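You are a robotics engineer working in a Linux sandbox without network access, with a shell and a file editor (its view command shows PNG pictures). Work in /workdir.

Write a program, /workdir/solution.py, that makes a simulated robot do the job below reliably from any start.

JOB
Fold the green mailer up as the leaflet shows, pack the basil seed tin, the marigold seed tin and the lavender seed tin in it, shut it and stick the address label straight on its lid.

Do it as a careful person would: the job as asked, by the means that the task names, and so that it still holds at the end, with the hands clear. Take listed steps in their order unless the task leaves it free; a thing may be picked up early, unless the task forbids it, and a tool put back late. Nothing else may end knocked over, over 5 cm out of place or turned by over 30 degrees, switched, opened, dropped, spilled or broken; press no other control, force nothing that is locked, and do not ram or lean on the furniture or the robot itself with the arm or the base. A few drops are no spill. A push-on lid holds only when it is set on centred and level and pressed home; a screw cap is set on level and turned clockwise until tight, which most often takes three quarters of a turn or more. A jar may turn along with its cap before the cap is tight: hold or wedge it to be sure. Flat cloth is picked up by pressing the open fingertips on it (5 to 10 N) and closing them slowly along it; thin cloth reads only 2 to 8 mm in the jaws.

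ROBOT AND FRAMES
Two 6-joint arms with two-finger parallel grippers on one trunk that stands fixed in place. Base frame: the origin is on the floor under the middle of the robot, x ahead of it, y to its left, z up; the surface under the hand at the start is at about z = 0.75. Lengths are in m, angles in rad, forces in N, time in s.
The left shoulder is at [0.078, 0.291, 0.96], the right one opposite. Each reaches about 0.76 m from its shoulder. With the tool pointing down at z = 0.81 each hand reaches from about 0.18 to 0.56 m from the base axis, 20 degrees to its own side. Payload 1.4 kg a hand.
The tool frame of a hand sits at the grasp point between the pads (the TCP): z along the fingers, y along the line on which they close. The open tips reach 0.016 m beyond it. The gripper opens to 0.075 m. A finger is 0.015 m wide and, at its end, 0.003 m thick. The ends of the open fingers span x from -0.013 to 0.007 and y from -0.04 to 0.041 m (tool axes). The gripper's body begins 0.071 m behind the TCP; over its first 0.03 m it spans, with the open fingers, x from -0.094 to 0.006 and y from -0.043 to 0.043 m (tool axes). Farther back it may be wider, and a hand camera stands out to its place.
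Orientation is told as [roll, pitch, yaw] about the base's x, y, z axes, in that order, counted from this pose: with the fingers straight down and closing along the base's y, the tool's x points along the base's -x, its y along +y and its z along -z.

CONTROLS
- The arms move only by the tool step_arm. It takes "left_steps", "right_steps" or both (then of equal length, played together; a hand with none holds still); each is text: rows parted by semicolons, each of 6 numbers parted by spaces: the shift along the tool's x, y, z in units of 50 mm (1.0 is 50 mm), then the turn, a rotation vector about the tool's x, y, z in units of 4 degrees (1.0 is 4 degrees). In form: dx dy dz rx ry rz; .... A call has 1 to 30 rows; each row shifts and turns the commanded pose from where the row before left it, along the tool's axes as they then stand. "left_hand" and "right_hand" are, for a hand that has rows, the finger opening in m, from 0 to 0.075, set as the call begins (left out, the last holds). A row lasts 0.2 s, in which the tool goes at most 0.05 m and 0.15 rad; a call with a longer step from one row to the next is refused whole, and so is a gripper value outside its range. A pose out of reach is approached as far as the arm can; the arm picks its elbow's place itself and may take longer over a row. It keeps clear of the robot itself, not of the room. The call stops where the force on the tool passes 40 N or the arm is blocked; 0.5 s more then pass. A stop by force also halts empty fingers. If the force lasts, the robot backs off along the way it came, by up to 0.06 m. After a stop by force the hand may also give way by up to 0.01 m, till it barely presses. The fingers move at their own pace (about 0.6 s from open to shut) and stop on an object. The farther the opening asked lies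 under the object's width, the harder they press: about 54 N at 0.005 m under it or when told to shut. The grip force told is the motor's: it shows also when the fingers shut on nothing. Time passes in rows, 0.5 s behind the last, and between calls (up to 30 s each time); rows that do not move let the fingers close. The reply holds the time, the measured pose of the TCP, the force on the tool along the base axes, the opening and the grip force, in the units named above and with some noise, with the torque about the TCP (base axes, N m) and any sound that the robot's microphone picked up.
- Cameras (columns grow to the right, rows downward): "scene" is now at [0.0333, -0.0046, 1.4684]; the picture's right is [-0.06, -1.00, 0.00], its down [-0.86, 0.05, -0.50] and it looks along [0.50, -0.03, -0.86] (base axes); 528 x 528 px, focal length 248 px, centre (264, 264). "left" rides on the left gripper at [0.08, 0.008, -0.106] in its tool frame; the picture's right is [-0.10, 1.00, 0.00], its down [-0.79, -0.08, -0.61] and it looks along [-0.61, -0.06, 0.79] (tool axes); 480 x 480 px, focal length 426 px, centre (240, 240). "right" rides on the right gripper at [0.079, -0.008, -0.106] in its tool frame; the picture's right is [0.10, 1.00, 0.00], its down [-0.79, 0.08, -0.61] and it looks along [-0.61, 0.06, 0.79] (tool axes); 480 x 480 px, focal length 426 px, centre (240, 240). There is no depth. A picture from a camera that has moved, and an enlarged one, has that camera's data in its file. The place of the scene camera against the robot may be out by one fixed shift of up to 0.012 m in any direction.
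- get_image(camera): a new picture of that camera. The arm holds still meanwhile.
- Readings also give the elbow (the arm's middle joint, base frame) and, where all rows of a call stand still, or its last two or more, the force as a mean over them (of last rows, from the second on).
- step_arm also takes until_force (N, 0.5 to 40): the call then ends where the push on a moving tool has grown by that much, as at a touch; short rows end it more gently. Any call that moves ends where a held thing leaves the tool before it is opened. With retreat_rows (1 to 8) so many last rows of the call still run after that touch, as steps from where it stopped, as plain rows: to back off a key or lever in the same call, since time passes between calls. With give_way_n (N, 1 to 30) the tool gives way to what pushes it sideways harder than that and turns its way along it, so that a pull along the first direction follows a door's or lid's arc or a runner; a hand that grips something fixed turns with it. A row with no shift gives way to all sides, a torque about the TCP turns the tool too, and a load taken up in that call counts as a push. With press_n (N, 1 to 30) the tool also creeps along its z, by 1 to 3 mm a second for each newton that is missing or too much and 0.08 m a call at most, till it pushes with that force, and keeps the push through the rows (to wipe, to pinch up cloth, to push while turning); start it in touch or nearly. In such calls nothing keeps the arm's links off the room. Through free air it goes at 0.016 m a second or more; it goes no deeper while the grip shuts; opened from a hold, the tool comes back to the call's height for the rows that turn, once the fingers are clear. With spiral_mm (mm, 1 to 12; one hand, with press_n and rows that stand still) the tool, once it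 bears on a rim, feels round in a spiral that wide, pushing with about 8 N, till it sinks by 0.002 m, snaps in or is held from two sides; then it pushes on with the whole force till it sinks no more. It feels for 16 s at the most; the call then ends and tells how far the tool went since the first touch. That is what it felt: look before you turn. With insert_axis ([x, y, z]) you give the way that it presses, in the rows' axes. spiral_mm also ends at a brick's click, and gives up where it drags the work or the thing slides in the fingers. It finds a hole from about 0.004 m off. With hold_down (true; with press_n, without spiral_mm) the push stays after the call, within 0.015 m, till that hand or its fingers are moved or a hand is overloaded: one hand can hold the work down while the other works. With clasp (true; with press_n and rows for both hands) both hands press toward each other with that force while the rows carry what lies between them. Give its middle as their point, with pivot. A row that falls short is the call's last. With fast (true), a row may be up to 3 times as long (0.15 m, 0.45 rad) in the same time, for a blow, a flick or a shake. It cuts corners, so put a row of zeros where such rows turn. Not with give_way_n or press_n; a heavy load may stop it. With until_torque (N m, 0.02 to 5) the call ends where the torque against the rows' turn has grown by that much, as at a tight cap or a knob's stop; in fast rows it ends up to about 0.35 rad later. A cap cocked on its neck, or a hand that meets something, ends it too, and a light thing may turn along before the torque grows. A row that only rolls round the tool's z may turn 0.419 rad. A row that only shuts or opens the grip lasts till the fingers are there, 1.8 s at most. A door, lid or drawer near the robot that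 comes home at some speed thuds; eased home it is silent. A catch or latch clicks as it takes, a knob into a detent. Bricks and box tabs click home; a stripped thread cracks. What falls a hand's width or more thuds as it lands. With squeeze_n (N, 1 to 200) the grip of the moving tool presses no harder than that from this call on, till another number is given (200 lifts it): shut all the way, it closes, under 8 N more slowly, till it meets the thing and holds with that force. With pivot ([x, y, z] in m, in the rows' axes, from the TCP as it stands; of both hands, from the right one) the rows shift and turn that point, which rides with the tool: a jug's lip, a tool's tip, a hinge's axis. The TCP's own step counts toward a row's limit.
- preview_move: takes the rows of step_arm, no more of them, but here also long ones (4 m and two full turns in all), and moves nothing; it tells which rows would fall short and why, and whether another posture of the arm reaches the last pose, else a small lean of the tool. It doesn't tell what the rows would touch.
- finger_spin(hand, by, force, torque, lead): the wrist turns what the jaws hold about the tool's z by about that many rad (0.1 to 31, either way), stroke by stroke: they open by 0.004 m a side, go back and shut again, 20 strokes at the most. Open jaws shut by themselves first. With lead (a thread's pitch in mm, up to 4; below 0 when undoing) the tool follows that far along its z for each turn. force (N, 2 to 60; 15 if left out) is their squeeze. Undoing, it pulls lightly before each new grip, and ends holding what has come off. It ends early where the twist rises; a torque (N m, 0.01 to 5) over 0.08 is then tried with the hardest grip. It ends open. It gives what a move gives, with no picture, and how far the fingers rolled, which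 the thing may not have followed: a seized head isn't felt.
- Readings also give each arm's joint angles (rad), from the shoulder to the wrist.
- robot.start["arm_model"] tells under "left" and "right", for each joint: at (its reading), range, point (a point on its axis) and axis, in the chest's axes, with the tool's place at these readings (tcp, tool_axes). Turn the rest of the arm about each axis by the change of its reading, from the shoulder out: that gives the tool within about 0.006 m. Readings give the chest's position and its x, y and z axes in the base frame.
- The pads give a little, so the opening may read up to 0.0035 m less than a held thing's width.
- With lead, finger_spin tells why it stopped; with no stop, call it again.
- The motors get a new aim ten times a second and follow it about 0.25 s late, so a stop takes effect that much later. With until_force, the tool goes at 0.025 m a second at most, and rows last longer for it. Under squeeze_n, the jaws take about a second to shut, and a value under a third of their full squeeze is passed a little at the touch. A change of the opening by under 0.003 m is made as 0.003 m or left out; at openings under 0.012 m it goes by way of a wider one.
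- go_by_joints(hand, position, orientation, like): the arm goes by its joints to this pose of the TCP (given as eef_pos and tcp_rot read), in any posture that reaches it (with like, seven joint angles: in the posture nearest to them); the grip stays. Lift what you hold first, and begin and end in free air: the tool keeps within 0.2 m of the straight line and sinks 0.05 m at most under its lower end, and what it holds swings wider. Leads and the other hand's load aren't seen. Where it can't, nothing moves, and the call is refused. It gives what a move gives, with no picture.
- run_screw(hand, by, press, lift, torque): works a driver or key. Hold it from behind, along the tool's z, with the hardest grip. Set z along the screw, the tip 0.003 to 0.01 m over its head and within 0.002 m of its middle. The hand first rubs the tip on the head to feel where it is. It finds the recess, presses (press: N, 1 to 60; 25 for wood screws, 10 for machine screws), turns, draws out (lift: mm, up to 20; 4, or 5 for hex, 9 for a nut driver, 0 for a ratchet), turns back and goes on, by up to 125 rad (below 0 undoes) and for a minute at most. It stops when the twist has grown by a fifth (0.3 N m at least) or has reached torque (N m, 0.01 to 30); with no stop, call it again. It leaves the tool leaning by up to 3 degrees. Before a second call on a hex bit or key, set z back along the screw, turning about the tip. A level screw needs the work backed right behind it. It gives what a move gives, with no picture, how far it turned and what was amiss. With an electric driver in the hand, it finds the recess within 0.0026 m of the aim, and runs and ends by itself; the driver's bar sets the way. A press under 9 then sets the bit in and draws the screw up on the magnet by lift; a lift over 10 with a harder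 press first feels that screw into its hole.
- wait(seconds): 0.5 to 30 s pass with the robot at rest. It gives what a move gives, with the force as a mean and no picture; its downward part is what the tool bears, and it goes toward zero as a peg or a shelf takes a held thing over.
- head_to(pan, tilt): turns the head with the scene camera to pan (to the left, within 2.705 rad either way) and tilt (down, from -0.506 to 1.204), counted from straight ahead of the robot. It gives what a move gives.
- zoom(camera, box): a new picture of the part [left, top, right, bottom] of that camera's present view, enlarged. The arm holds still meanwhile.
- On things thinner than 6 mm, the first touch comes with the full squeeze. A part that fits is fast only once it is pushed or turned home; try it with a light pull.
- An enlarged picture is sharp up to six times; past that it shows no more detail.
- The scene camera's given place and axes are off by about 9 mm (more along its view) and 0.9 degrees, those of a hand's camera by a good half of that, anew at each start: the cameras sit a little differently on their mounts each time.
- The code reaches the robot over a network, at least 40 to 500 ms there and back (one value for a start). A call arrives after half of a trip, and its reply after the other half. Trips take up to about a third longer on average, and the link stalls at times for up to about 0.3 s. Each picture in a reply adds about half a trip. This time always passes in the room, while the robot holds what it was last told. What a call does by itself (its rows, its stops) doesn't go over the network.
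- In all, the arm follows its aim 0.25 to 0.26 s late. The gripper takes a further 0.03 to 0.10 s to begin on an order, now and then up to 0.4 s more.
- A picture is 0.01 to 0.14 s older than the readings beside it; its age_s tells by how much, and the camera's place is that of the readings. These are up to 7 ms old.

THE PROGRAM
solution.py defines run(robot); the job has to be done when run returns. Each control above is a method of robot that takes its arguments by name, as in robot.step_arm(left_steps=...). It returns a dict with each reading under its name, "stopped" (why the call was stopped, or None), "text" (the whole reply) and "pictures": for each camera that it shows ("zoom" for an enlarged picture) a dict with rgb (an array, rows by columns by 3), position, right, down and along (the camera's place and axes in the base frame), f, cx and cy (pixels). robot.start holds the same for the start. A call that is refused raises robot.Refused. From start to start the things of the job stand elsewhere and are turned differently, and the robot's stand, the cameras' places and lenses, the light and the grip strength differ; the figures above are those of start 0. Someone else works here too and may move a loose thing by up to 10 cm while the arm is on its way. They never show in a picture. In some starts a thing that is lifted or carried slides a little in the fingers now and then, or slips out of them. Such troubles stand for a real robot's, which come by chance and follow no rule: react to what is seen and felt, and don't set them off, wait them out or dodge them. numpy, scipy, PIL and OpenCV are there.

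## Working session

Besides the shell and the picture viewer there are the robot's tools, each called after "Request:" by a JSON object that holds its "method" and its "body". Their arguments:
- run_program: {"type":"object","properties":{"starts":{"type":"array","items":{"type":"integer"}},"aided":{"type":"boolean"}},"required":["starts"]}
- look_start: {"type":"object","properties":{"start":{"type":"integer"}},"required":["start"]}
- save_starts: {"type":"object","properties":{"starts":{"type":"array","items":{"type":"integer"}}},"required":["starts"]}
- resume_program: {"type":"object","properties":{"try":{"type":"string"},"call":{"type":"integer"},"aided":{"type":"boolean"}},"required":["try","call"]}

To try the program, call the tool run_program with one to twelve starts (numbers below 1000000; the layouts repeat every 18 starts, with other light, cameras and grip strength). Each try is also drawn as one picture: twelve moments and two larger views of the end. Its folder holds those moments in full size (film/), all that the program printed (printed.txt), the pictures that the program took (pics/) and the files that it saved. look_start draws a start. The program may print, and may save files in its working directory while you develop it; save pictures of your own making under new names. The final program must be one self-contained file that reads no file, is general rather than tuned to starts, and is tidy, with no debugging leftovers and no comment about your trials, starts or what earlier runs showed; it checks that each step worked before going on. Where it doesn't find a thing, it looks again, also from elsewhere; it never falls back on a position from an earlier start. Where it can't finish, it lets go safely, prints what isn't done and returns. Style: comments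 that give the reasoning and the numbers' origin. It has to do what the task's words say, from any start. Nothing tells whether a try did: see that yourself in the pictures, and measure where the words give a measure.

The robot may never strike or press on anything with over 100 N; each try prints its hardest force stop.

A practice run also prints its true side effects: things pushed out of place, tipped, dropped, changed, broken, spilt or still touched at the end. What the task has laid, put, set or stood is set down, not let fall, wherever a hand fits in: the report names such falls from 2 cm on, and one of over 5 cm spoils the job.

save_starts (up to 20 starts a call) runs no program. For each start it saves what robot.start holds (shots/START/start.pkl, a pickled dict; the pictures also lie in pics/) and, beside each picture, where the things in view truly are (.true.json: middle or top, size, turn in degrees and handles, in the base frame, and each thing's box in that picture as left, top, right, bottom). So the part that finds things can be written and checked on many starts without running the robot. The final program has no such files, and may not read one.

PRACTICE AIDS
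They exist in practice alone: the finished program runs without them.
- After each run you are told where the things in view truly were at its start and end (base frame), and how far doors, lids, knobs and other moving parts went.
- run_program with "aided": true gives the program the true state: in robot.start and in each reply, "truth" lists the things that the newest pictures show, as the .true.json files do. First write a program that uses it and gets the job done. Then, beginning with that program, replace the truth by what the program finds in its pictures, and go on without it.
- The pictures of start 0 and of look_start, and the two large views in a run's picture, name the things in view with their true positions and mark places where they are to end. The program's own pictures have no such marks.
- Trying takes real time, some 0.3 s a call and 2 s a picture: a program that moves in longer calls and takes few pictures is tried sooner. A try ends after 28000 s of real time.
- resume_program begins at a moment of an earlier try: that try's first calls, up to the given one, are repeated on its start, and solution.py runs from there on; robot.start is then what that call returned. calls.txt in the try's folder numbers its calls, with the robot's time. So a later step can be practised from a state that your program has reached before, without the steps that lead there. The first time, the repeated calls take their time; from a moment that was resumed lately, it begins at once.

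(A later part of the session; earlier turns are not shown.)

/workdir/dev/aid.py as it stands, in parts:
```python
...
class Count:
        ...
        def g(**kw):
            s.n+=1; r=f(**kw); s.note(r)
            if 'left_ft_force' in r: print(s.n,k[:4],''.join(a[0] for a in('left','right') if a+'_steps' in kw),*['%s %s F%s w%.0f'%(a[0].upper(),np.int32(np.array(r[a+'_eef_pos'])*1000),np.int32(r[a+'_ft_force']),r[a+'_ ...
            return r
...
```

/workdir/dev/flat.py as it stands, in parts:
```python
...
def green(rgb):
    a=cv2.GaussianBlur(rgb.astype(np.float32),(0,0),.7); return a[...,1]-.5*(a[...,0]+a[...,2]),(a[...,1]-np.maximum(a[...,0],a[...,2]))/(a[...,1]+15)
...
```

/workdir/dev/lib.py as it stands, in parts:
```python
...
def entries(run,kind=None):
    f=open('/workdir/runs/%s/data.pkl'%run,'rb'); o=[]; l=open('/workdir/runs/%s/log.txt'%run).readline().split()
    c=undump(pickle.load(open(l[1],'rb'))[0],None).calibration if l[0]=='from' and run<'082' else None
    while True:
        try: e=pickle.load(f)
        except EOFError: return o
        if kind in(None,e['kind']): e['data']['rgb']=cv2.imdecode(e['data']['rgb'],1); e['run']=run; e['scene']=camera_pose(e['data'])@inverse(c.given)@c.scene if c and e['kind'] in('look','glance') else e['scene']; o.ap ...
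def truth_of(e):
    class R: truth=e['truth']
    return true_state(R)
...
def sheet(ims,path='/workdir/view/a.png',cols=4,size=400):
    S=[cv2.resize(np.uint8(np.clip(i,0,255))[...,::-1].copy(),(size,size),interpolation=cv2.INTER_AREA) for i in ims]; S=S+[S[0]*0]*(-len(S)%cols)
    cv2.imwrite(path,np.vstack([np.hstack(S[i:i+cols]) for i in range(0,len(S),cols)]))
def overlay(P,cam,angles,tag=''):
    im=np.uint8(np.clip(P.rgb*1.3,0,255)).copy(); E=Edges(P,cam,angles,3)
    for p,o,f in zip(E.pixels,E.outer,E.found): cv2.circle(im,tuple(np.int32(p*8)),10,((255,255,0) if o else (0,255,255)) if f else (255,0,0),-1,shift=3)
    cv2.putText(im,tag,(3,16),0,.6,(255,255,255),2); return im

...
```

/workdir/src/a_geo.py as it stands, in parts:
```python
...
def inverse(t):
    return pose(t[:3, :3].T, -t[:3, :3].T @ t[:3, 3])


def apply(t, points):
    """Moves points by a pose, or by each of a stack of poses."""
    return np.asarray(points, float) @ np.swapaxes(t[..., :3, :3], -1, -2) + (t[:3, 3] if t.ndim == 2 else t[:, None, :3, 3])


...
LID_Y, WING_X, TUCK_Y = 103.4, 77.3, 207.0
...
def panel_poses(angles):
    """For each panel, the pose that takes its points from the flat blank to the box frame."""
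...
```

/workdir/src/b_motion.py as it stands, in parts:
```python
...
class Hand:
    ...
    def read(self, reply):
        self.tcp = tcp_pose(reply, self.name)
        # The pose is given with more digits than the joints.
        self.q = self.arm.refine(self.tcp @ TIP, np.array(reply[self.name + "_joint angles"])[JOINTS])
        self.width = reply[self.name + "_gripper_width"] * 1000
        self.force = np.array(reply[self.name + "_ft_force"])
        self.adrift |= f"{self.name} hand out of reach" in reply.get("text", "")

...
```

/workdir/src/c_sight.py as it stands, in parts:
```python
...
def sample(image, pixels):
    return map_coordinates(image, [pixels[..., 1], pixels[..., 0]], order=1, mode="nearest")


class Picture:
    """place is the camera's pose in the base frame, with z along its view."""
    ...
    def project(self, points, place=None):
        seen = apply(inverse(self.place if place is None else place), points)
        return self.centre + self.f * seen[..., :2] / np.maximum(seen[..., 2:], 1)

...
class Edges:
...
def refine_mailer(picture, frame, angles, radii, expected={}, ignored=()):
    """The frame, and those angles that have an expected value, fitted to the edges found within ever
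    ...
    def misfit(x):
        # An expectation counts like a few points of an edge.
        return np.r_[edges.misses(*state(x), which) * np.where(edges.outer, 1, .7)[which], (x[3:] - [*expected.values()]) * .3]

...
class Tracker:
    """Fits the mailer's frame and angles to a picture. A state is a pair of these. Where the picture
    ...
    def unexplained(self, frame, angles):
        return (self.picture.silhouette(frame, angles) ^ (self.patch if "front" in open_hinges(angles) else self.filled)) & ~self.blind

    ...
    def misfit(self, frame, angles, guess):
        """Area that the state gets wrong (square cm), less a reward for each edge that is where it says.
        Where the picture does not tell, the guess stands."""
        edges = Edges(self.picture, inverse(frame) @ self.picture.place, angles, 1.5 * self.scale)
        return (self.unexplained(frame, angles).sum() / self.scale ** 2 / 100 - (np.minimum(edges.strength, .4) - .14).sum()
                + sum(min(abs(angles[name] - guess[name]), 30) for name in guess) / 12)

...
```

View /workdir/runs/082_start27/m5.jpg

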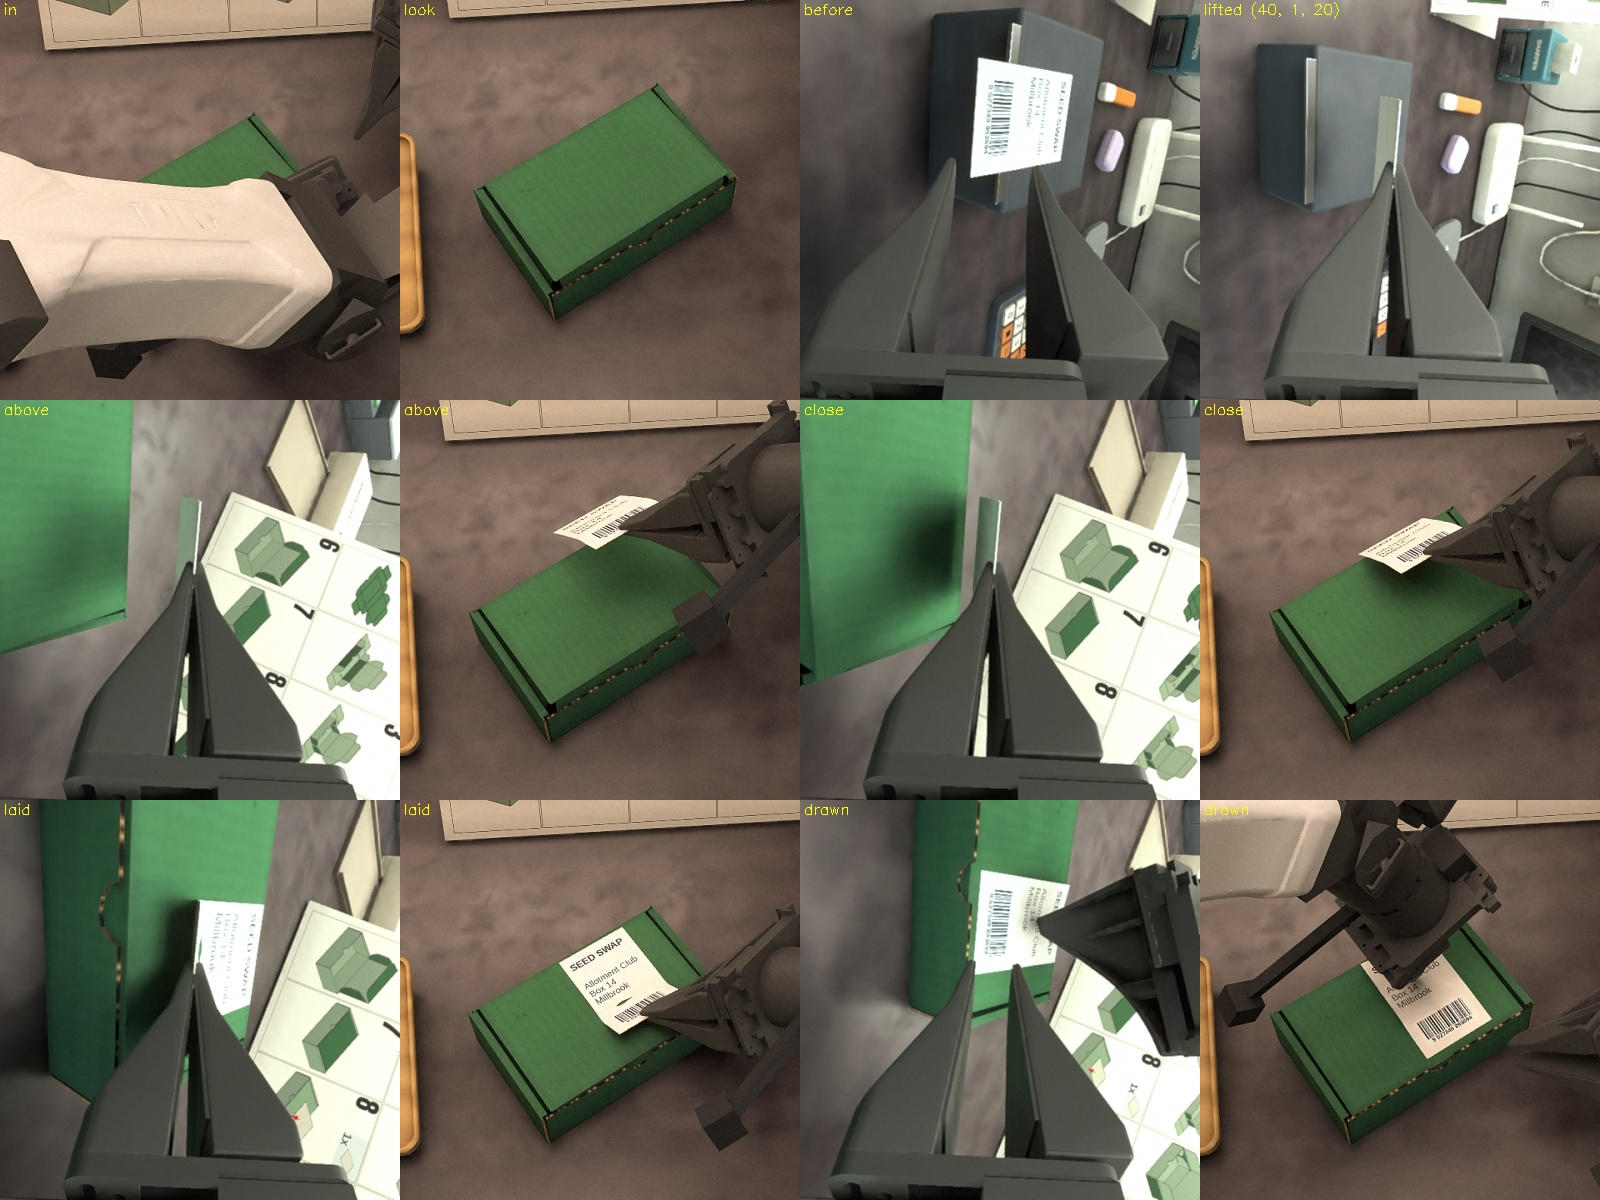

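```bash
cd /workdir && cat src/c_sight.py
```

```text
# ---------------------------------------------------------------- seeing the mailer

HIDDEN_X = 195  # up to here the robot's shoulder plate hides the table from the scene camera


def blobs(mask):
    """The connected parts of a mask, the largest first."""
    count, labels, stats, _ = cv2.connectedComponentsWithStats(mask.astype(np.uint8))
    return [labels == k for k in 1 + np.argsort(-stats[1:, cv2.CC_STAT_AREA])[:12]]


def disc(radius):
    return cv2.getStructuringElement(cv2.MORPH_ELLIPSE, (2 * int(round(radius)) + 1,) * 2)


def tidy(mask, bridge, speck):
    """Closes gaps and then drops specks, each up to the given radius in pixels."""
    return cv2.morphologyEx(cv2.morphologyEx(mask.astype(np.uint8), cv2.MORPH_CLOSE, disc(bridge)), cv2.MORPH_OPEN, disc(speck)) > 0


def sample(image, pixels):
    return map_coordinates(image, [pixels[..., 1], pixels[..., 0]], order=1, mode="nearest")


class Picture:
    """place is the camera's pose in the base frame, with z along its view."""

    def __init__(self, data, place):
        self.place, self.f, self.centre = place, data["f"], np.array([data["cx"], data["cy"]]) - .5
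        self.rgb = cv2.GaussianBlur(np.asarray(data["rgb"], np.float32), (0, 0), .7)
        red, self.level, blue = np.moveaxis(self.rgb, -1, 0)
        self.excess = self.level - (red + blue) / 2
        # The card reads about 0.35 on this scale in light and in shade, table and robot 0 or less.
        self.green = (self.level - np.maximum(red, blue)) / (self.level + 15) > .1

    def project(self, points, place=None):
        seen = apply(inverse(self.place if place is None else place), points)
        return self.centre + self.f * seen[..., :2] / np.maximum(seen[..., 2:], 1)

    def cast(self, pixels, z):
        """The points at height z that are seen at these pixels."""
        pixels = np.asarray(pixels, float)
        rays = np.concatenate([(pixels - self.centre) / self.f, np.ones_like(pixels[..., :1])], -1) @ self.place[:3, :3].T
        return self.place[:3, 3] + rays * (z - self.place[2, 3]) / rays[..., 2:]

    def scale(self, point):
        """Pixels per mm at a point."""
        return self.f / apply(inverse(self.place), point)[2]

    def shows(self, pixels):
        return ((pixels > 3) & (pixels < len(self.rgb) - 4)).all(-1)

    def top_view(self, xs, ys, z):
        """Colours on a level grid; rows go with xs and columns with ys."""
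        pixels = self.project(np.stack(np.broadcast_arrays(xs[:, None], ys, z), -1)).astype(np.float32)
        return cv2.remap(self.rgb, pixels, None, cv2.INTER_LINEAR)

    def taken_over(self, mask, f, centre):
        """A mask of another picture from the same place, in this one's pixels."""
        warp = np.c_[self.f / f * np.eye(2), self.centre - self.f / f * centre]
        return cv2.warpAffine(mask.astype(np.float32), warp, self.green.shape[::-1]) > .1

    def mailer(self):
        """The largest green patch; the card's tan cut edges are bridged."""
        found = blobs(tidy(self.green, 2, 1))
        if not found:
            raise Trouble("the mailer is not in view")
        return found[0]

    def silhouette(self, frame, angles):
        poses, mask = panel_poses(angles), np.zeros(self.green.shape, np.uint8)
        for name, (_, _, _, outline) in PANELS.items():
            cv2.fillConvexPoly(mask, np.int32(self.project(apply(frame @ poses[name], outline)) * 8), 1, shift=3)
        return mask > 0


def blank_map():
    """The number of the panel at each mm of the flat blank, whose origin is at (300, 300)."""
    ys, xs = np.mgrid[-300:300, -300:300]
    numbers = np.full(xs.shape, -1)
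    for number, (_, _, _, outline) in enumerate(PANELS.values()):
        inside = [(b[0] - a[0]) * (ys - a[1]) >= (b[1] - a[1]) * (xs - a[0]) for a, b in zip(outline, np.roll(outline, -1, 0))]
        numbers[np.all(inside, 0)] = number
    return numbers


BLANK = blank_map()


def panel_at(points):
    index = np.clip(np.rint(np.nan_to_num(points[..., :2])) + 300, 0, 599).astype(int)
    return BLANK[index[..., 1], index[..., 0]]


def edge_samples():
    """Points 6 apart round each panel: the panel's number, the point, the edge's direction, and whether it is cut."""
    rows = []
    for number, (_, _, _, outline) in enumerate(PANELS.values()):
        for a, b in zip(outline, np.roll(outline, -1, 0)):
            count = int(np.linalg.norm(b - a) / 6)
            rows += [(number, a + (b - a) * (k + .5) / count, unit(b - a)) for k in range(count)]
    numbers, points, directions = map(np.array, zip(*rows))
    beyond, names = panel_at(points + 1.2 * np.cross(directions, Z)), list(PANELS)
    hinged = [b >= 0 and (PANELS[names[a]][0] == names[b] or PANELS[names[b]][0] == names[a]) for a, b in zip(numbers, beyond)]
    return numbers, points, directions, ~np.array(hinged)


EDGE_PANEL, EDGE_POINT, EDGE_DIRECTION, EDGE_CUT = edge_samples()


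def stacked_poses(angles):
    return np.array(list(panel_poses(angles).values()))


def carried(poses, points):
    """Each point moved by its own pose."""
    return np.einsum("nij,nj->ni", poses[:, :3, :3], points) + poses[:, :3, 3]


class Edges:
    """The edges of the mailer that a camera should see, and what its picture has near them.
    camera is that camera's pose in the box frame."""

    def __init__(self, picture, camera, angles, radius):
        poses, eye = stacked_poses(angles), camera[:3, 3]
        undo = np.linalg.inv(poses)
        eyes = apply(undo, eye[None])

        def first_card(points):
            """How far along the ray to each point (1 is at the point) it first meets the card."""
            rays = apply(undo, points) - eyes
            way = (MID - eyes[..., 2]) / np.where(np.abs(rays[..., 2]) < 1e-9, 1e-9, rays[..., 2])
            return np.where(panel_at(eyes + way[..., None] * rays) == np.arange(len(poses))[:, None], way, np.inf).min(0)

        # The green ends at the rim of the face that is turned to the camera.
        facing = np.sign(eyes[:, 0, 2] - MID)[EDGE_PANEL, None]
        flat = EDGE_POINT + facing * Z
        points = carried(poses[EDGE_PANEL], flat)
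        rays, ways = points - eye, carried(poses[EDGE_PANEL], flat + EDGE_DIRECTION) - points
        depth = np.linalg.norm(rays, axis=1)
        outward = np.cross(rays, ways) * facing
        outward /= np.linalg.norm(outward, axis=1)[:, None]
        at, within, close, beyond = (first_card(points + way * outward) for way in (0, -3, 2, 4.5))
        outer = np.isinf(close) & np.isinf(beyond)
        near = (at > 1 - 3 / depth) & np.isfinite(within) & (outer | EDGE_CUT)
        # Where the tan cut shows before other card, the green begins again at the far rim. Of a panel seen edge-on, that is all.
        far = (at > 1 - 3 / depth) & np.isfinite(beyond) & EDGE_CUT & ((np.cross(poses[EDGE_PANEL, :3, 2], ways) * rays).sum(1) > .6 * depth)
        self.panel, self.flat = np.r_[EDGE_PANEL[near], EDGE_PANEL[far]], np.vstack([flat[near], (flat - 2 * facing * Z)[far]])
        self.outer, points = np.r_[outer[near], outer[far]], carried(poses[self.panel], self.flat)
        self.pixels = picture.project(points, camera)
        normals = picture.project(points + np.vstack([outward[near], -outward[far]]), camera) - self.pixels
        self.normals = normals / np.linalg.norm(normals, axis=1)[:, None]

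        # Beyond an outer edge there is no more green. Across an inner one, it is broken by the cut or changes its shade.
        offsets = np.arange(-radius - 1.5, radius + 1.6, .5)
        lines = self.pixels[:, None] + offsets[:, None] * self.normals[:, None]
        excess, level = sample(picture.excess, lines), sample(picture.level, lines)
        ending = (excess[:, :-4] - excess[:, 4:]) / (excess.max(1, keepdims=True).clip(0) + 6)
        shading = np.abs(level[:, :-4] - level[:, 4:]) / (level.max(1, keepdims=True) + 10) * (np.arange(len(lines)) < near.sum())[:, None]
        clear = 1 - sample(picture.green.view(np.uint8), lines[:, 4:] + 5 * self.normals[:, None])
        response = np.where(self.outer[:, None], ending * clear, np.maximum(ending, 1.5 * shading))
        response *= (excess[:, :-4] > .05 * level[:, :-4] + 1) * picture.shows(self.pixels)[:, None]
        offsets = offsets[2:-2]
        best = 1 + (response * np.exp(-.8 * (offsets / radius) ** 2))[:, 1:-1].argmax(1)
        before, self.strength, after = (response[np.arange(len(best)), best + k] for k in (-1, 0, 1))
        self.offsets = offsets[best] + .5 * np.clip(.5 * (before - after) / np.minimum(before - 2 * self.strength + after, -1e-6), -1, 1)
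        self.picture, self.found = picture, self.strength > np.where(self.outer, .25, .15)

    def misses(self, camera, angles, which):
        """How far (pixels) the edges of a mailer in this state lie from those that were found."""
        pixels = self.picture.project(carried(stacked_poses(angles)[self.panel[which]], self.flat[which]), camera)
        return ((pixels - self.pixels[which]) * self.normals[which]).sum(1) - self.offsets[which]


def fit_camera(picture, frame, reach):
    """The camera's pose in the box frame from the outline of the flat blank, which is sought within reach
    pixels, and the covariance of that pose (as a nudge in the box frame). None if the outline does not fit."""
    camera = inverse(frame) @ picture.place
    for radius in [r for r in (45, 45, 30, 20, 12, 8, 5, 3, 3) if r <= reach]:
        edges = Edges(picture, camera, {}, radius)
        which = edges.outer & edges.found
        if which.sum() < 25:
            return None
        fit = least_squares(lambda x: np.r_[edges.misses(nudge(x) @ camera, {}, which), x * (.1 if radius > 10 else .01)],
                            np.zeros(6), loss="cauchy", f_scale=max(.4, radius / 5))
        camera = nudge(fit.x) @ camera
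    if (np.abs(fit.fun[:-6]) < 1).sum() < max(25, .7 * which.sum()):
        return None
    # Neighbouring points err alike, so each counts as a whole pixel off.
    return camera, np.linalg.inv(fit.jac.T @ fit.jac)


def find_mailer(picture, angles, yaws):
    """A rough frame for the mailer from its green patch alone."""
    patch = picture.mailer()

    def middle(mask):
        return picture.cast(np.argwhere(mask).mean(0)[::-1], TABLE_Z)[:2]

    target, options = middle(patch), []
    for yaw in yaws:
        at = target
        for _ in range(2):
            at = at + target - middle(picture.silhouette(box_frame(*at, yaw), angles))
        options.append(((picture.silhouette(box_frame(*at, yaw), angles) ^ patch).sum(), *at, yaw))
    return box_frame(*min(options)[1:])


def refine_mailer(picture, frame, angles, radii, expected={}, ignored=()):
    """The frame, and those angles that have an expected value, fitted to the edges found within ever
    smaller radii (pixels). The edges of the ignored panels are left out."""
    def state(x):
        return inverse(box_frame(*x[:3])) @ picture.place, {**angles, **dict(zip(expected, x[3:]))}

    def misfit(x):
        # An expectation counts like a few points of an edge.
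        return np.r_[edges.misses(*state(x), which) * np.where(edges.outer, 1, .7)[which], (x[3:] - [*expected.values()]) * .3]

    x = np.r_[place_of(frame), [angles[name] for name in expected]]
    for radius in radii:
        edges = Edges(picture, *state(x), radius)
        which = edges.found & np.array([name not in ignored for name in PANELS])[edges.panel]
        misses, step = misfit(x), np.zeros(len(x))
        slopes = np.array([misfit(x + probe) - misses for probe in np.eye(len(x)) / 10]).T * 10
        for _ in range(8):  # least squares in which the points that lie far off count ever less
            weighted = slopes.T / (1 + ((misses + slopes @ step) / max(.6, radius / 5)) ** 2)
            step = -np.linalg.solve(weighted @ slopes + .02 * np.eye(len(x)), weighted @ misses)
        x = x + step
    return box_frame(*x[:3]), state(x)[1]


def blind_spots(picture, frame):
    """In a picture of the flat blank, all other green (the leaflet's drawings), and what the robot hides."""
    blank = cv2.dilate(picture.silhouette(frame, {}).astype(np.uint8), disc(4)) > 0
    spots = cv2.dilate((picture.green & ~blank).astype(np.uint8), disc(1.5))
    rows, columns = np.indices(spots.shape)
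    return (spots > 0) | (picture.cast(np.dstack([columns, rows]), TABLE_Z)[..., 0] < HIDDEN_X + 5)


def open_hinges(angles):
    """The creases that can still turn, each before those that it carries, with the angles they may have."""
    hinges = {"back": (0, 100), "lid": (-min(angles["back"], 70), 92), "tuck": (-10, 125), "front": (0, 105)}
    for side in (RIGHT, LEFT):
        hinges["wing", side] = -10, 115
        if not rolled(angles, side):
            hinges.update({("front ear", side): (-60, 115), ("back ear", side): (-60, 115), ("outer", side): (0, 84), ("inner", side): (0, 150)})
    if rolled(angles, RIGHT) and rolled(angles, LEFT):
        del hinges["front"], hinges["back"]
    return hinges


class Tracker:
    """Fits the mailer's frame and angles to a picture. A state is a pair of these. Where the picture
    is blind, green or the lack of it tells nothing."""
    LID = ["back", "lid", "tuck", ("wing", RIGHT), ("wing", LEFT), ("back ear", RIGHT), ("back ear", LEFT)]

    def __init__(self, picture, blind):
        self.picture, self.patch, self.blind = picture, picture.mailer(), blind | (picture.level < 28)  # deep shade has no colour
        self.scale = picture.scale(picture.cast(picture.centre, TABLE_Z))
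        # Tins and label make holes in the green of a finished tray.
        outline = cv2.findContours(self.patch.astype(np.uint8), cv2.RETR_EXTERNAL, cv2.CHAIN_APPROX_SIMPLE)[0]
        self.filled = cv2.fillPoly(np.zeros(self.patch.shape, np.uint8), outline, 1) > 0

    def unexplained(self, frame, angles):
        return (self.picture.silhouette(frame, angles) ^ (self.patch if "front" in open_hinges(angles) else self.filled)) & ~self.blind

    def fault(self, frame, angles):
        """The area (square mm) of the greatest part of the picture that the state gets wrong."""
        return sum(blob.sum() for blob in blobs(tidy(self.unexplained(frame, angles), 0, 2.5 * self.scale))[:1]) / self.scale ** 2

    def misfit(self, frame, angles, guess):
        """Area that the state gets wrong (square cm), less a reward for each edge that is where it says.
        Where the picture does not tell, the guess stands."""
        edges = Edges(self.picture, inverse(frame) @ self.picture.place, angles, 1.5 * self.scale)
        return (self.unexplained(frame, angles).sum() / self.scale ** 2 / 100 - (np.minimum(edges.strength, .4) - .14).sum()
                + sum(min(abs(angles[name] - guess[name]), 30) for name in guess) / 12)

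    def best(self, frame, angles, changes, guess):
        return min(({**angles, **change} for change in [{}, *changes]), key=lambda option: self.misfit(frame, option, guess))

    def placed(self, frame, angles):
        """The frame from afar. The lid may lean other than guessed, and would pull it astray."""
        ignored = self.LID if angles["front"] > 30 and angles["lid"] < 70 else ()
        return refine_mailer(self.picture, frame, angles, np.array([18, 10, 5]) * self.scale, ignored=ignored)[0]

    def near(self, frame, angles, guess, *reaches):
        """Turns one crease after the other to its best angle within reach, and then fits them all together."""
        for reach in reaches:
            for name, (low, high) in open_hinges(angles).items():
                values = angles[name] + np.arange(-reach, reach + 1, 4 if reach < 30 else 6)
                angles = self.best(frame, angles, [{name: a} for a in values if low <= a <= high], guess)
            hinges = open_hinges(angles)
            frame, angles = refine_mailer(self.picture, frame, angles, np.array([4, 2.5]) * self.scale, {name: guess[name] for name in hinges})
            angles.update({name: np.clip(angles[name], *hinges[name]) for name in hinges})
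        return frame, angles

    def anywhere(self, frame, guess):
        """Tries all the shapes of the lid with its wall, and of each side."""
        backs = [guess["back"]] if rolled(guess, RIGHT) else range(0, 100, 8)
        angles = self.best(frame, guess, [{"back": back, "lid": lid} for back in backs for lid in range(-64, 92, 6) if back + lid >= 0], guess)
        for side in (RIGHT, LEFT) if angles["back"] > 50 else ():
            shapes = [(90, 90, 90)] + [(outer, max(0, roll - 90) / 2, min(roll, 45 + roll / 2)) for outer in range(0, 81, 10) for roll in range(0, 181, 12)]
            angles = self.best(frame, angles, [dict(zip([(name, side) for name in ("outer", "top", "inner")], shape)) for shape in shapes], guess)
        return self.near(frame, angles, guess, 16, 180)

    def track(self, frame, guesses):
        """The state that is seen; frame is where the mailer should be, and the guesses are its likely shapes."""
        def least(options):
            return min(options, key=lambda option: self.misfit(*option))

        options, yaws = [], place_of(frame)[2] + np.arange(-45, 46, 5)
        for guess in guesses:
            frames = frame, self.placed(frame, guess), self.placed(find_mailer(self.picture, guess, yaws), guess)
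            leaning = [{"lid": guess["lid"] + a} for a in range(-24, 25, 6)]
            options.append(least((placed, self.best(placed, guess, leaning, guess), guess) for placed in frames))
        best = least((*self.near(*option, 24), option[2]) for option in options)
        best = *self.near(*best, 180), best[2]
        if self.fault(*best[:2]) > 400:
            frames = [self.placed(frame, best[2]), self.placed(find_mailer(self.picture, best[1], yaws), best[2])]
            best = least([best] + [(*self.anywhere(placed, best[2]), best[2]) for placed in frames])
        return self.near(refine_mailer(self.picture, *best[:2], [8 * self.scale])[0], *best[1:], 8)
```

```bash
cd /workdir && cat src/c_things.py; cat dev/lib.py dev/trk.py
```

```text
# ---------------------------------------------------------------- seeing the other things
# Sizes and heights were measured on enlarged pictures.

TRAY_SIDE, TRAY_FLOOR, TRAY_RIM = 170, 24, 31
TIN_RADIUS, TIN_HEIGHT, TIN_RING = 21, 17, 17.7  # a white ring is printed round the name on each lid
TIN_HUES = {"basil": 125, "marigold": 29, "lavender": 282, "tomato": 3}
FEEDER_TOP = 75


def rectangles(mask, xs, ys):
    """Middle, short and long side, direction of the long side and filled share of each patch of a top view."""
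    step = xs[1] - xs[0]
    for contour in cv2.findContours(mask.astype(np.uint8), cv2.RETR_EXTERNAL, cv2.CHAIN_APPROX_NONE)[0]:
        if len(contour) * step > 100:
            corners = cv2.boxPoints(cv2.minAreaRect(contour))[:, ::-1] * step + (xs[0], ys[0])
            short, long = sorted(np.diff(corners[:3], axis=0), key=np.linalg.norm)
            sides = np.linalg.norm([short, long], axis=1)
            yield corners.mean(0), sides, unit([*long, 0]) * np.sign(long[0] or 1), cv2.contourArea(contour) * step ** 2 / sides.prod()


def axes_round(point, half, step):
    return [np.arange(middle - half, middle + half, step) for middle in point[:2]]


def first_step(xs, steps, least):
    """Where the first great step lies; each of the steps spans 10 of the xs. The last x if there is none."""
    first = np.argmax(steps > least)
    return xs[5 + first + np.argmax(steps[first:first + 12])] if steps.max() > least else xs[-1]


def find_table_edge(picture, frame):
    """The first line across the whole table on the way from the mailer to the robot."""
    xs = np.arange(frame[0, 3] - 20, HIDDEN_X - 1, -1.0)
    light = np.log(picture.top_view(xs, np.arange(-450, 350, 4.0), TABLE_Z) + 10)
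    return first_step(xs, np.abs(np.median(light[10:] - light[:-10], axis=1)).max(-1), .12)


def find_leaflet(picture, frame):
    """The x at which the wide, pale leaflet stands; only clutter lies beyond."""
    xs = np.arange(frame[0, 3] + 100, 900, 1.0)
    light = np.log(np.percentile(picture.top_view(xs, np.arange(-600, 400, 4.0), TABLE_Z).min(-1), 75, axis=1) + 10)
    return first_step(xs, light[10:] - light[:-10], .25)


def find_tray(picture):
    """The pose of the one square of its size that is coloured like wood, or None."""
    xs, ys = np.arange(150, 800, 2.0), np.arange(-650, 650, 2.0)
    red, green, blue = np.moveaxis(picture.top_view(xs, ys, TABLE_Z + TRAY_RIM), -1, 0)
    wood = tidy((red - blue > .33 * red + 8) & (green < red), 3, 1)
    options = [(np.abs(sides - TRAY_SIDE).max(), *middle, *ahead) for middle, sides, ahead, _ in rectangles(wood, xs, ys)]
    if not options or min(options)[0] > 35:
        return None
    _, x, y, *ahead = min(options)
    return pose(np.c_[ahead, cross(Z, ahead), Z], (x, y, TABLE_Z))


def find_tins(picture, near, half, floor, least=.3):
    """{name: foot} of the tins that stand within half of a point, on something floor above the table.
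    A lid's ring matches by 0.4 to 0.9 unless the lid glares, other things by less than 0.2."""
    step, top = .5, TABLE_Z + floor + TIN_HEIGHT
    xs, ys = axes_round(near, half + TIN_RADIUS, step)
    view = picture.top_view(xs, ys, top)
    pale = np.log(view.min(-1) + 20)
    lines = np.clip(cv2.GaussianBlur(pale, (0, 0), .5 / step) - cv2.GaussianBlur(pale, (0, 0), 1.6 / step), -.04, .04) / .04
    radius = np.hypot(*np.mgrid[-50:51, -50:51]) * step
    ring, beside = np.abs(radius - TIN_RING) < .6, np.abs(np.abs(radius - TIN_RING) - 1.8) < .6
    match = cv2.filter2D(lines, -1, ring / ring.sum() / 2 - beside / beside.sum() / 2)
    found = {}
    for _ in range(4):
        row, column = np.unravel_index(match.argmax(), match.shape)
        if match[row, column] < least:
            break
        away = np.hypot(xs[:, None] - xs[row], ys - ys[column])
        lid = view[away < TIN_RADIUS - 1]
        colour = lid[np.argsort((lid.min(1) + 20) / (lid.max(1) + 20))[:len(lid) // 4]].mean(0)  # the part with the least print and glare
        hue = cv2.cvtColor(colour[None, None] / 255, cv2.COLOR_RGB2HSV)[0, 0, 0]
        name = min(TIN_HUES, key=lambda name: abs((TIN_HUES[name] - hue + 180) % 360 - 180))
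        found.setdefault(name, np.array([xs[row], ys[column], TABLE_Z + floor]))
        if globals().get('VERBOSE'): print('      ring %.2f hue %.0f' % (match[row, column], hue), name)  #D
        match[away < 1.7 * TIN_RADIUS] = 0
    return found


def find_label(picture, near, half, z):
    """The pose of the label if it lies level at about this height, with x along it and away from the robot, or None."""
    step = max(.5, half / 300)
    xs, ys = axes_round(near, half, step)
    pale = picture.top_view(xs, ys, z).min(-1)
    options = []
    for share in (.5, .7):
        white = pale > share * np.percentile(pale, 99.7) + (1 - share) * np.median(pale)
        for middle, sides, ahead, filled in rectangles(tidy(white, 3 / step, 2 / step), xs, ys):
            ratios = sides / (2 * LABEL_HALF[:2])
            if np.abs(ratios - 1).max() < .15 and filled > .8:
                options.append((share + np.ptp(ratios) - filled, *middle, *ahead))
    if not options:
        return None
    _, x, y, *ahead = min(options)
    return pose(np.c_[ahead, cross(Z, ahead), Z], (x, y, z))


# ---------------------------------------------------------------- calibration

class Calibration:
    """Fits the errors of the arms' readings and of the three cameras' places to views of the flat blank."""
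    SCENE = np.array([10, 10, 14, 16, 16, 16])  # spread of the scene camera's place (mm, mrad), after the task's figures

    def __init__(self, arms, scene):
        self.arms, self.given, self.scene = arms, scene, scene
        self.views, self.places, self.errors = [], np.zeros((0, 3)), np.zeros(54)

    def new_place(self, frame, *fit):
        """The scene camera has found the blank at a new place."""
        self.places = np.vstack([self.places, place_of(frame)])
        self.add(0, None, *fit)

    def forget(self, first, last):
        del self.views[first:last]
        self.solve()

    @property
    def frame(self):
        return box_frame(*self.places[-1])

    def add(self, side, q, camera, covariance):
        """side is 0 for the scene camera. An arm strays from its model by about 1 mm and 3 mrad."""
        stray = np.diag([1, 1, 1, 9, 9, 9]) * (1 if side else .05)
        self.views.append((side, q, camera, np.linalg.cholesky(np.linalg.inv(covariance + stray)).T, len(self.places) - 1))
        self.solve()

    def use(self, x):
        self.errors, self.places = x[:54], x[54:].reshape(-1, 3)
        self.scene = self.given @ nudge(x[:6] * self.SCENE)
        for arm, errors in zip(self.arms.values(), x[6:54].reshape(2, -1)):
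            arm.set_errors(errors)

    def solve(self):
        def misfit(x):
            self.use(x)
            rows = [self.errors, (x - start)[54:] / 100]
            for side, q, camera, weight, number in self.views:
                place = self.arms[side].camera(q) if side else self.scene
                row = weight @ nudge_of(inverse(box_frame(*self.places[number])) @ place @ inverse(camera))
                rows.append(row / (1 + row @ row / 40) ** .25)  # a view that fits badly counts less
            return np.concatenate(rows)

        start = np.r_[self.errors, self.places.ravel()]
        self.use(least_squares(misfit, start, max_nfev=4).x)


def survey_views(arm, frame, obstacles, count):
    """Joint angles for views of the blank's outline, as unlike as can be; the first sees the most of it."""
    random, options = np.random.default_rng(1), []
    outline = apply(frame, EDGE_POINT[EDGE_CUT])
    for _ in range(4000):
        back = lean(*random.uniform(-48, 48, 2))
        tip = hand_pose(apply(frame, random.uniform((-170, -110, 60), (170, 200, 230))), back, random.normal(size=3))
        q, room = arm.closed_form(tip)
        seen = apply(inverse(tip @ inverse(TIP) @ arm.lens), outline)
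        across, down = seen[:, :2].T / seen[:, 2].clip(1)
        # The fingers fill the lower part of the picture.
        points = ((np.abs(across) < .5) & (down > -.5) & (down < -.05 + .5 * np.abs(across))).sum()
        if room > .25 and points > 60 and obstacles.clearance(arm, q, 75) > 40:
            options.append((points, *q))
    if len(options) < count:
        raise Trouble(f"the {arm.name} hand has no view of the mailer")
    options = np.array(sorted(options, reverse=True))[:, 1:]
    chosen = [0]
    while len(chosen) < count:
        chosen.append(cdist(options * (2, 2, 2, 1.5, 1.5, .6), options[chosen] * (2, 2, 2, 1.5, 1.5, .6)).min(1).argmax())
    tour, rest = chosen[:1], chosen[1:]
    while rest:
        tour.append(rest.pop(np.abs(options[rest] - options[tour[-1]]).max(1).argmin()))
    return options[tour]
import pickle,time,sys,glob,json
exec(''.join(open('/workdir/src/'+f).read() for f in('a_geo.py','b_motion.py','c_sight.py','c_things.py','d_moves.py','e_eyes.py','e_job.py'))+open('/workdir/dev/aid.py').read())
np.set_printoptions(precision=1,suppress=True,linewidth=200)
def entries(run,kind=None):
    f=open('/workdir/runs/%s/data.pkl'%run,'rb'); o=[]; l=open('/workdir/runs/%s/log.txt'%run).readline().split()
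    c=undump(pickle.load(open(l[1],'rb'))[0],None).calibration if l[0]=='from' and run<'082' else None
    while True:
        try: e=pickle.load(f)
        except EOFError: return o
        if kind in(None,e['kind']): e['data']['rgb']=cv2.imdecode(e['data']['rgb'],1); e['run']=run; e['scene']=camera_pose(e['data'])@inverse(c.given)@c.scene if c and e['kind'] in('look','glance') else e['scene']; o.append(e)
def truth_of(e):
    class R: truth=e['truth']
    return true_state(R)
def start_of(run): return pickle.load(open('/workdir/runs/%s/start.pkl'%run,'rb'))
def sheet(ims,path='/workdir/view/a.png',cols=4,size=400):
    S=[cv2.resize(np.uint8(np.clip(i,0,255))[...,::-1].copy(),(size,size),interpolation=cv2.INTER_AREA) for i in ims]; S=S+[S[0]*0]*(-len(S)%cols)
    cv2.imwrite(path,np.vstack([np.hstack(S[i:i+cols]) for i in range(0,len(S),cols)]))
def overlay(P,cam,angles,tag=''):
    im=np.uint8(np.clip(P.rgb*1.3,0,255)).copy(); E=Edges(P,cam,angles,3)
    for p,o,f in zip(E.pixels,E.outer,E.found): cv2.circle(im,tuple(np.int32(p*8)),10,((255,255,0) if o else (0,255,255)) if f else (255,0,0),-1,shift=3)
    cv2.putText(im,tag,(3,16),0,.6,(255,255,255),2); return im

def pic_of(path):
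    d=json.load(open(path[:-3]+'json')); d['rgb']=cv2.imread(path)[...,::-1]; return d
def overview_of(run,scene):
    return Picture(pic_of(sorted(glob.glob('/workdir/runs/%s/pics/*zoom.png'%run))[0]),scene)
# tracker on recorded looks: trk.py mode runs...   mode: n chained own estimates, o old state only, f failed step (guess is the next state), m moved
exec(open('/workdir/dev/lib.py').read())
mode=sys.argv[1]; rng=np.random.default_rng(0); bad=[]; ERR={}; FE=[]; T0=time.time(); n=0
for run in sys.argv[2:]:
    E=entries(run,'look'); prev=None; O=overview_of(run,E[0]['scene']); bm=blind_spots(O,E[0]['frame']) if 'blind' not in E[0] else None; own=None
    for i,e in enumerate(E):
        F,a=truth_of(e); F=e['G']@F; P=Picture(e['data'],e['scene']); old=prev or e['angles']; prev=a; own=own or old
        g=[{k:own[k] if e['angles'][k]==old[k] else e['angles'][k] for k in a},own]; f=e['frame']
        if 'guesses' in e: g=e['guesses']
        if mode!='n' and i and all(abs(a[k]-old[k])<3 for k in a) and i%3: continue
        if mode=='o': g=[old]
        if mode in 'fg':
            if i+1==len(E): continue
            g=[E[i+1]['angles']]+[old if 0 else a]*(mode=='g')
            if mode=='g': g[1]={k:v+rng.normal()*2*(abs(v)>3) for k,v in a.items()}
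        if mode=='m': g=[e['angles'],old]; f=box_frame(*(place_of(f)+rng.uniform(-1,1,3)*(70,70,20)))
        if len(g)>1 and g[0]==g[1]: g=g[:1]
        T=Tracker(P,P.taken_over(bm,O.f,O.centre) if bm is not None else np.unpackbits(e['blind']).reshape(P.green.shape)>0); f,b=T.track(f,g); fault=T.fault(f,b); n+=1; own=b
        d=np.r_[apply(inverse(F),f[:3,3])[:2],place_of(f)[2]-place_of(F)[2]]; FE.append(d)
        err={k:b[k]-a[k] for k in open_hinges(a) if k[0]!='inner'}; err.update({('roll',s):b['top',s]+b['inner',s]-a['top',s]-a['inner',s] for s in(1,-1)})
        if 180-a['back']-a['lid']<30: err={k:v for k,v in err.items() if k=='lid'}
        for k,v in err.items():
            if abs(a.get(k,50))>20: ERR.setdefault(k if isinstance(k,str) else k[0],[]).append(v)
        w={k:v for k,v in err.items() if abs(v)>(2.5 if k[0]=='wing' and a[k]>50 else 4 if k in('front','back','lid') else 10)}
        if w or np.abs(d).max()>2.5 or fault>250:
            print(run[-6:],i,e['doing'][-16:],d.round(),'fault %.0f'%fault,' '.join('%s %.0f(%+.0f)'%(short(k),a.get(k,0),v) for k,v in w.items()))
            im=overlay(P,inverse(f)@P.place,b,'%s %d'%(run[-2:],i)); im[T.unexplained(f,b)]=(255,0,255); bad.append(im)
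print(n,'looks %.1fs each'%((time.time()-T0)/n),'frame',np.mean(FE,0),np.std(FE,0),' '.join('%s %.1f±%.1f'%(k,np.median(v),1.48*np.median(np.abs(v-np.median(v)))) for k,v in ERR.items()))
if bad: sheet(bad[:6],'/workdir/view/t%s.png'%mode,cols=3,size=520)
```

```bash
cd /workdir && cat > dev/t1.py <<'E'
exec(open('/workdir/dev/lib.py').read())
E=entries('082_start27','look')[-5:]
ims=[]
for e in E:
    F,a=truth_of(e); F=e['G']@F; P=Picture(e['data'],e['scene']); T=Tracker(P,np.unpackbits(e['blind']).reshape(P.green.shape)>0)
    f,b=e['est']; g=e['guesses'][0]
    print(e['doing'],'true',a['lid'],a['tuck'],'est %.0f %.0f'%(b['lid'],b['tuck']),'guess',g['lid'],g['tuck'],len(e['guesses']),P.rgb.shape,'scale %.2f'%T.scale)
    print('   misfit',[(l,round(T.misfit(f,{**g,'lid':l,'tuck':90+(90-l)*.8},g),1),round(T.misfit(F,{**g,'lid':l,'tuck':90+(90-l)*.8},g),1)) for l in (70,75,80,85,90)], 'est',round(T.misfit(f,b,g),1))
    for ff,aa in((f,b),(F,a)):
        im=overlay(P,inverse(ff)@P.place,aa,'%.0f'%aa['lid']); im[T.unexplained(ff,aa)]=(255,0,255); ims.append(im)
sheet(ims[:4]+ims[6:8],cols=3,size=540)
E
OMP_NUM_THREADS=1 python3 dev/t1.py
```

```text
shut the lid true 90.9 88.6 est 75 105 guess 90 90 2 (528, 528, 3) scale 1.56
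   misfit [(70, np.float64(-58.6), np.float64(-55.8)), (75, np.float64(-63.1), np.float64(-56.5)), (80, np.float64(-63.7), np.float64(-55.5)), (85, np.float64(-62.8), np.float64(-55.1)), (90, np.float64(-63.2), np.float64(-55.5))] est -68.1
shut the lid true 80.9 97.0 est 76 105 guess 90 90 2 (528, 528, 3) scale 1.56
   misfit [(70, np.float64(-59.0), np.float64(-56.8)), (75, np.float64(-63.1), np.float64(-58.0)), (80, np.float64(-63.3), np.float64(-56.0)), (85, np.float64(-63.6), np.float64(-57.9)), (90, np.float64(-63.8), np.float64(-57.2))] est -63.7
shut the lid true 81.1 96.9 est 88 111 guess 90 90 2 (528, 528, 3) scale 1.56
   misfit [(70, np.float64(-53.7), np.float64(-55.1)), (75, np.float64(-63.7), np.float64(-56.3)), (80, np.float64(-63.8), np.float64(-54.4)), (85, np.float64(-64.5), np.float64(-56.4)), (90, np.float64(-66.3), np.float64(-57.8))] est -61.1
stick on the label true 90.7 88.8 est 76 105 guess 88.03050587932155 111.26145877184167 1 (528, 528, 3) scale 1.56
   misfit [(70, np.float64(3.9), np.float64(8.6)), (75, np.float64(-3.7), np.float64(3.9)), (80, np.float64(-2.9), np.float64(5.8)), (85, np.float64(-2.9), np.float64(5.7)), (90, np.float64(-0.9), np.float64(8.5))] est -7.5
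shut the lid true 83.2 95.5 est 75 112 guess 90 90 2 (528, 528, 3) scale 1.56
   misfit [(70, np.float64(2.7), np.float64(6.4)), (75, np.float64(-4.6), np.float64(4.7)), (80, np.float64(-4.8), np.float64(6.6)), (85, np.float64(-6.1), np.float64(5.1)), (90, np.float64(-7.2), np.float64(3.6))] est -6.5
```

View /workdir/view/a.png

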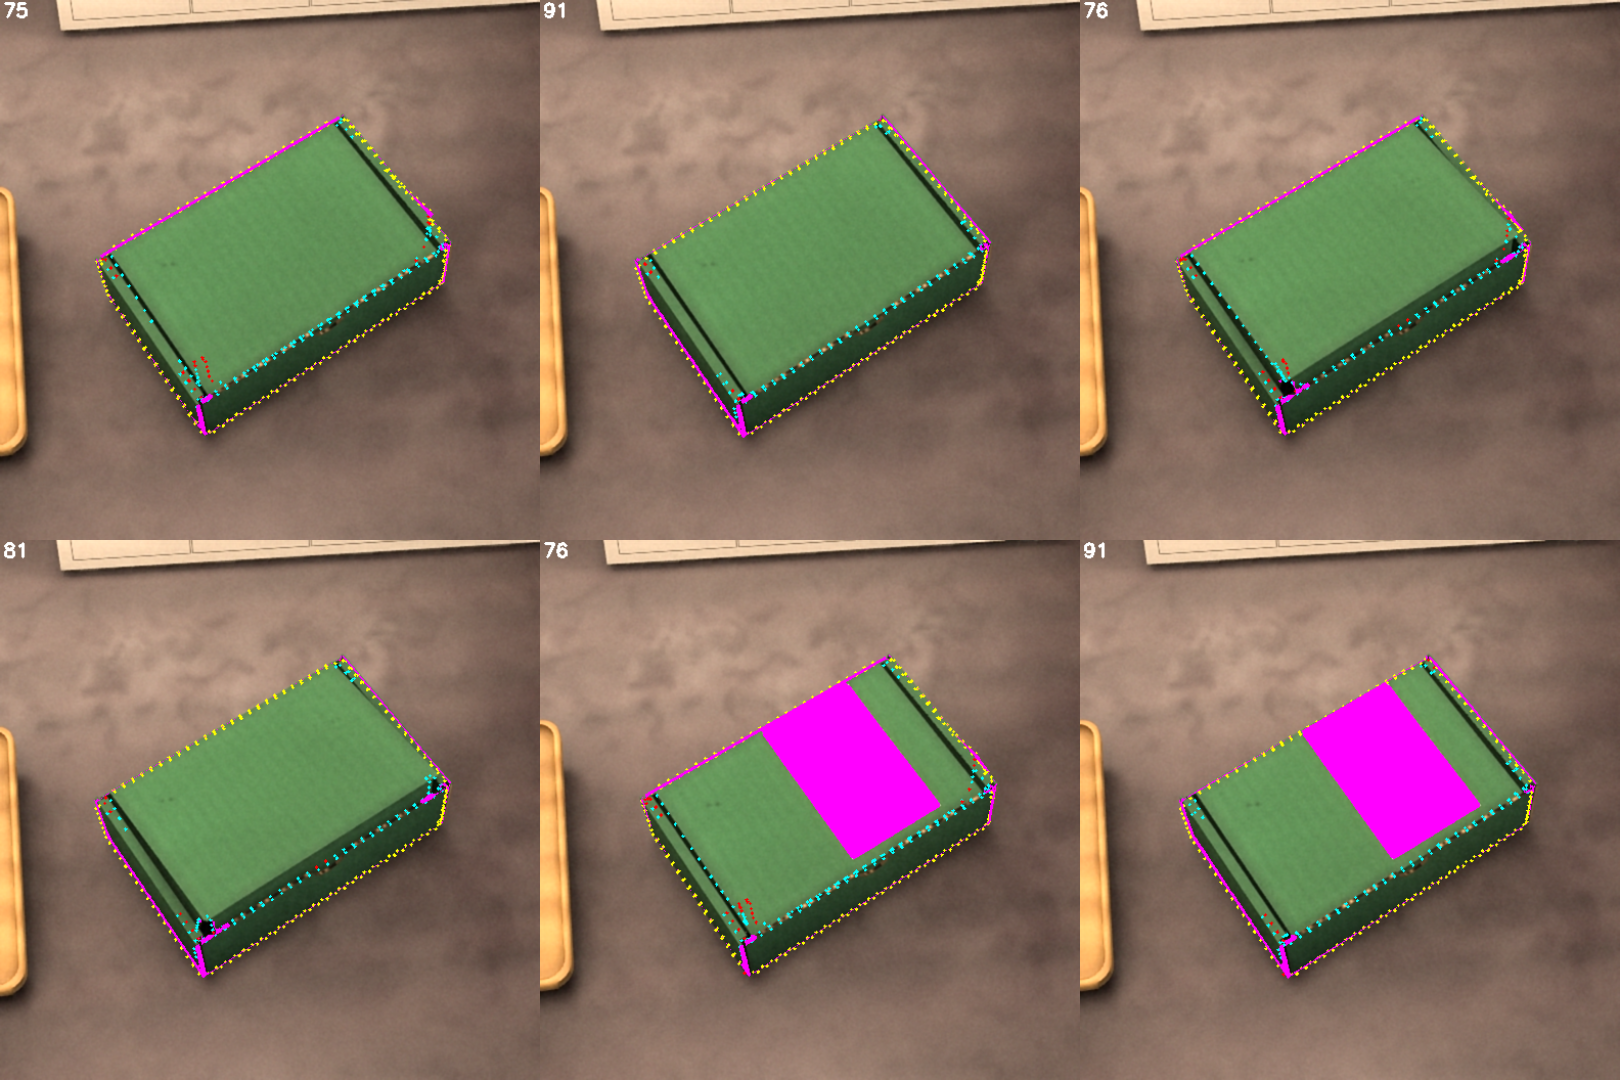

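```bash
cd /workdir && cat > dev/t2.py <<'E'
exec(open('/workdir/dev/lib.py').read())
E=entries('082_start27','look')[-5:]
for e in E:
    F,a=truth_of(e); F=e['G']@F; P=Picture(e['data'],e['scene'])
    g={**e['guesses'][0],'lid':90,'tuck':90,'back':91,('wing',1):90,('wing',-1):90}
    f,_=refine_mailer(P,e['est'][0],g,(6,4,3))
    ops=np.arange(20,-8,-1.)
    pts=np.array([apply(f@panel_poses({'back':91,'lid':89-o})['lid'],[(x,TUCK_Y,0) for x in np.arange(-68,-12,2)]) for o in ops])
    lv=np.median(sample(P.level,P.project(pts.reshape(-1,3))).reshape(len(ops),-1),1)
    print('%.1f'%(180-a['lid']-a['back']),apply(inverse(F),f[:3,3]),lv.round().astype(int))
print(ops)
E
OMP_NUM_THREADS=1 python3 dev/t2.py; ls runs/064_start3/pics | tail -5;  ls runs/070_start3/pics | tail -5
```

```text
-2.2 [1.6 0.5 0. ] [111 110 110 110 109 109 109 109 108 109 108 109 109 110 109 109 108 106 105 102 100  98  94  92  87  70  56  46]
8.3 [1.5 0.6 0. ] [112 111 112 112 112 112 112 113 111 110 108 105 104 104  90  59  53  55  56  54  51  48  45  41  39  39  38  34]
7.9 [1.6 1.4 0. ] [111 112 111 112 112 112 112 112 112 111 109 107 105 104 101  73  53  54  56  55  52  49  45  42  40  38  39  35]
-2.1 [1.7 0.3 0. ] [110 110 110 109 110 109 108 109 109 109 109 109 110 109 109 109 108 107 105 102 100  97  94  92  87  72  57  51]
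5.9 [1.9 0.9 0. ] [112 112 112 112 113 112 112 112 112 112 112 111 109 107 105 104 101  79  54  52  52  51  48  45  43  42  40  36]
[20. 19. 18. 17. 16. 15. 14. 13. 12. 11. 10.  9.  8.  7.  6.  5.  4.  3.  2.  1.  0. -1. -2. -3. -4. -5. -6. -7.]
917_zoom.png
925_zoom.json
925_zoom.png
941_zoom.json
941_zoom.png
962_zoom.png
979_zoom.json
979_zoom.png
996_zoom.json
996_zoom.png
```

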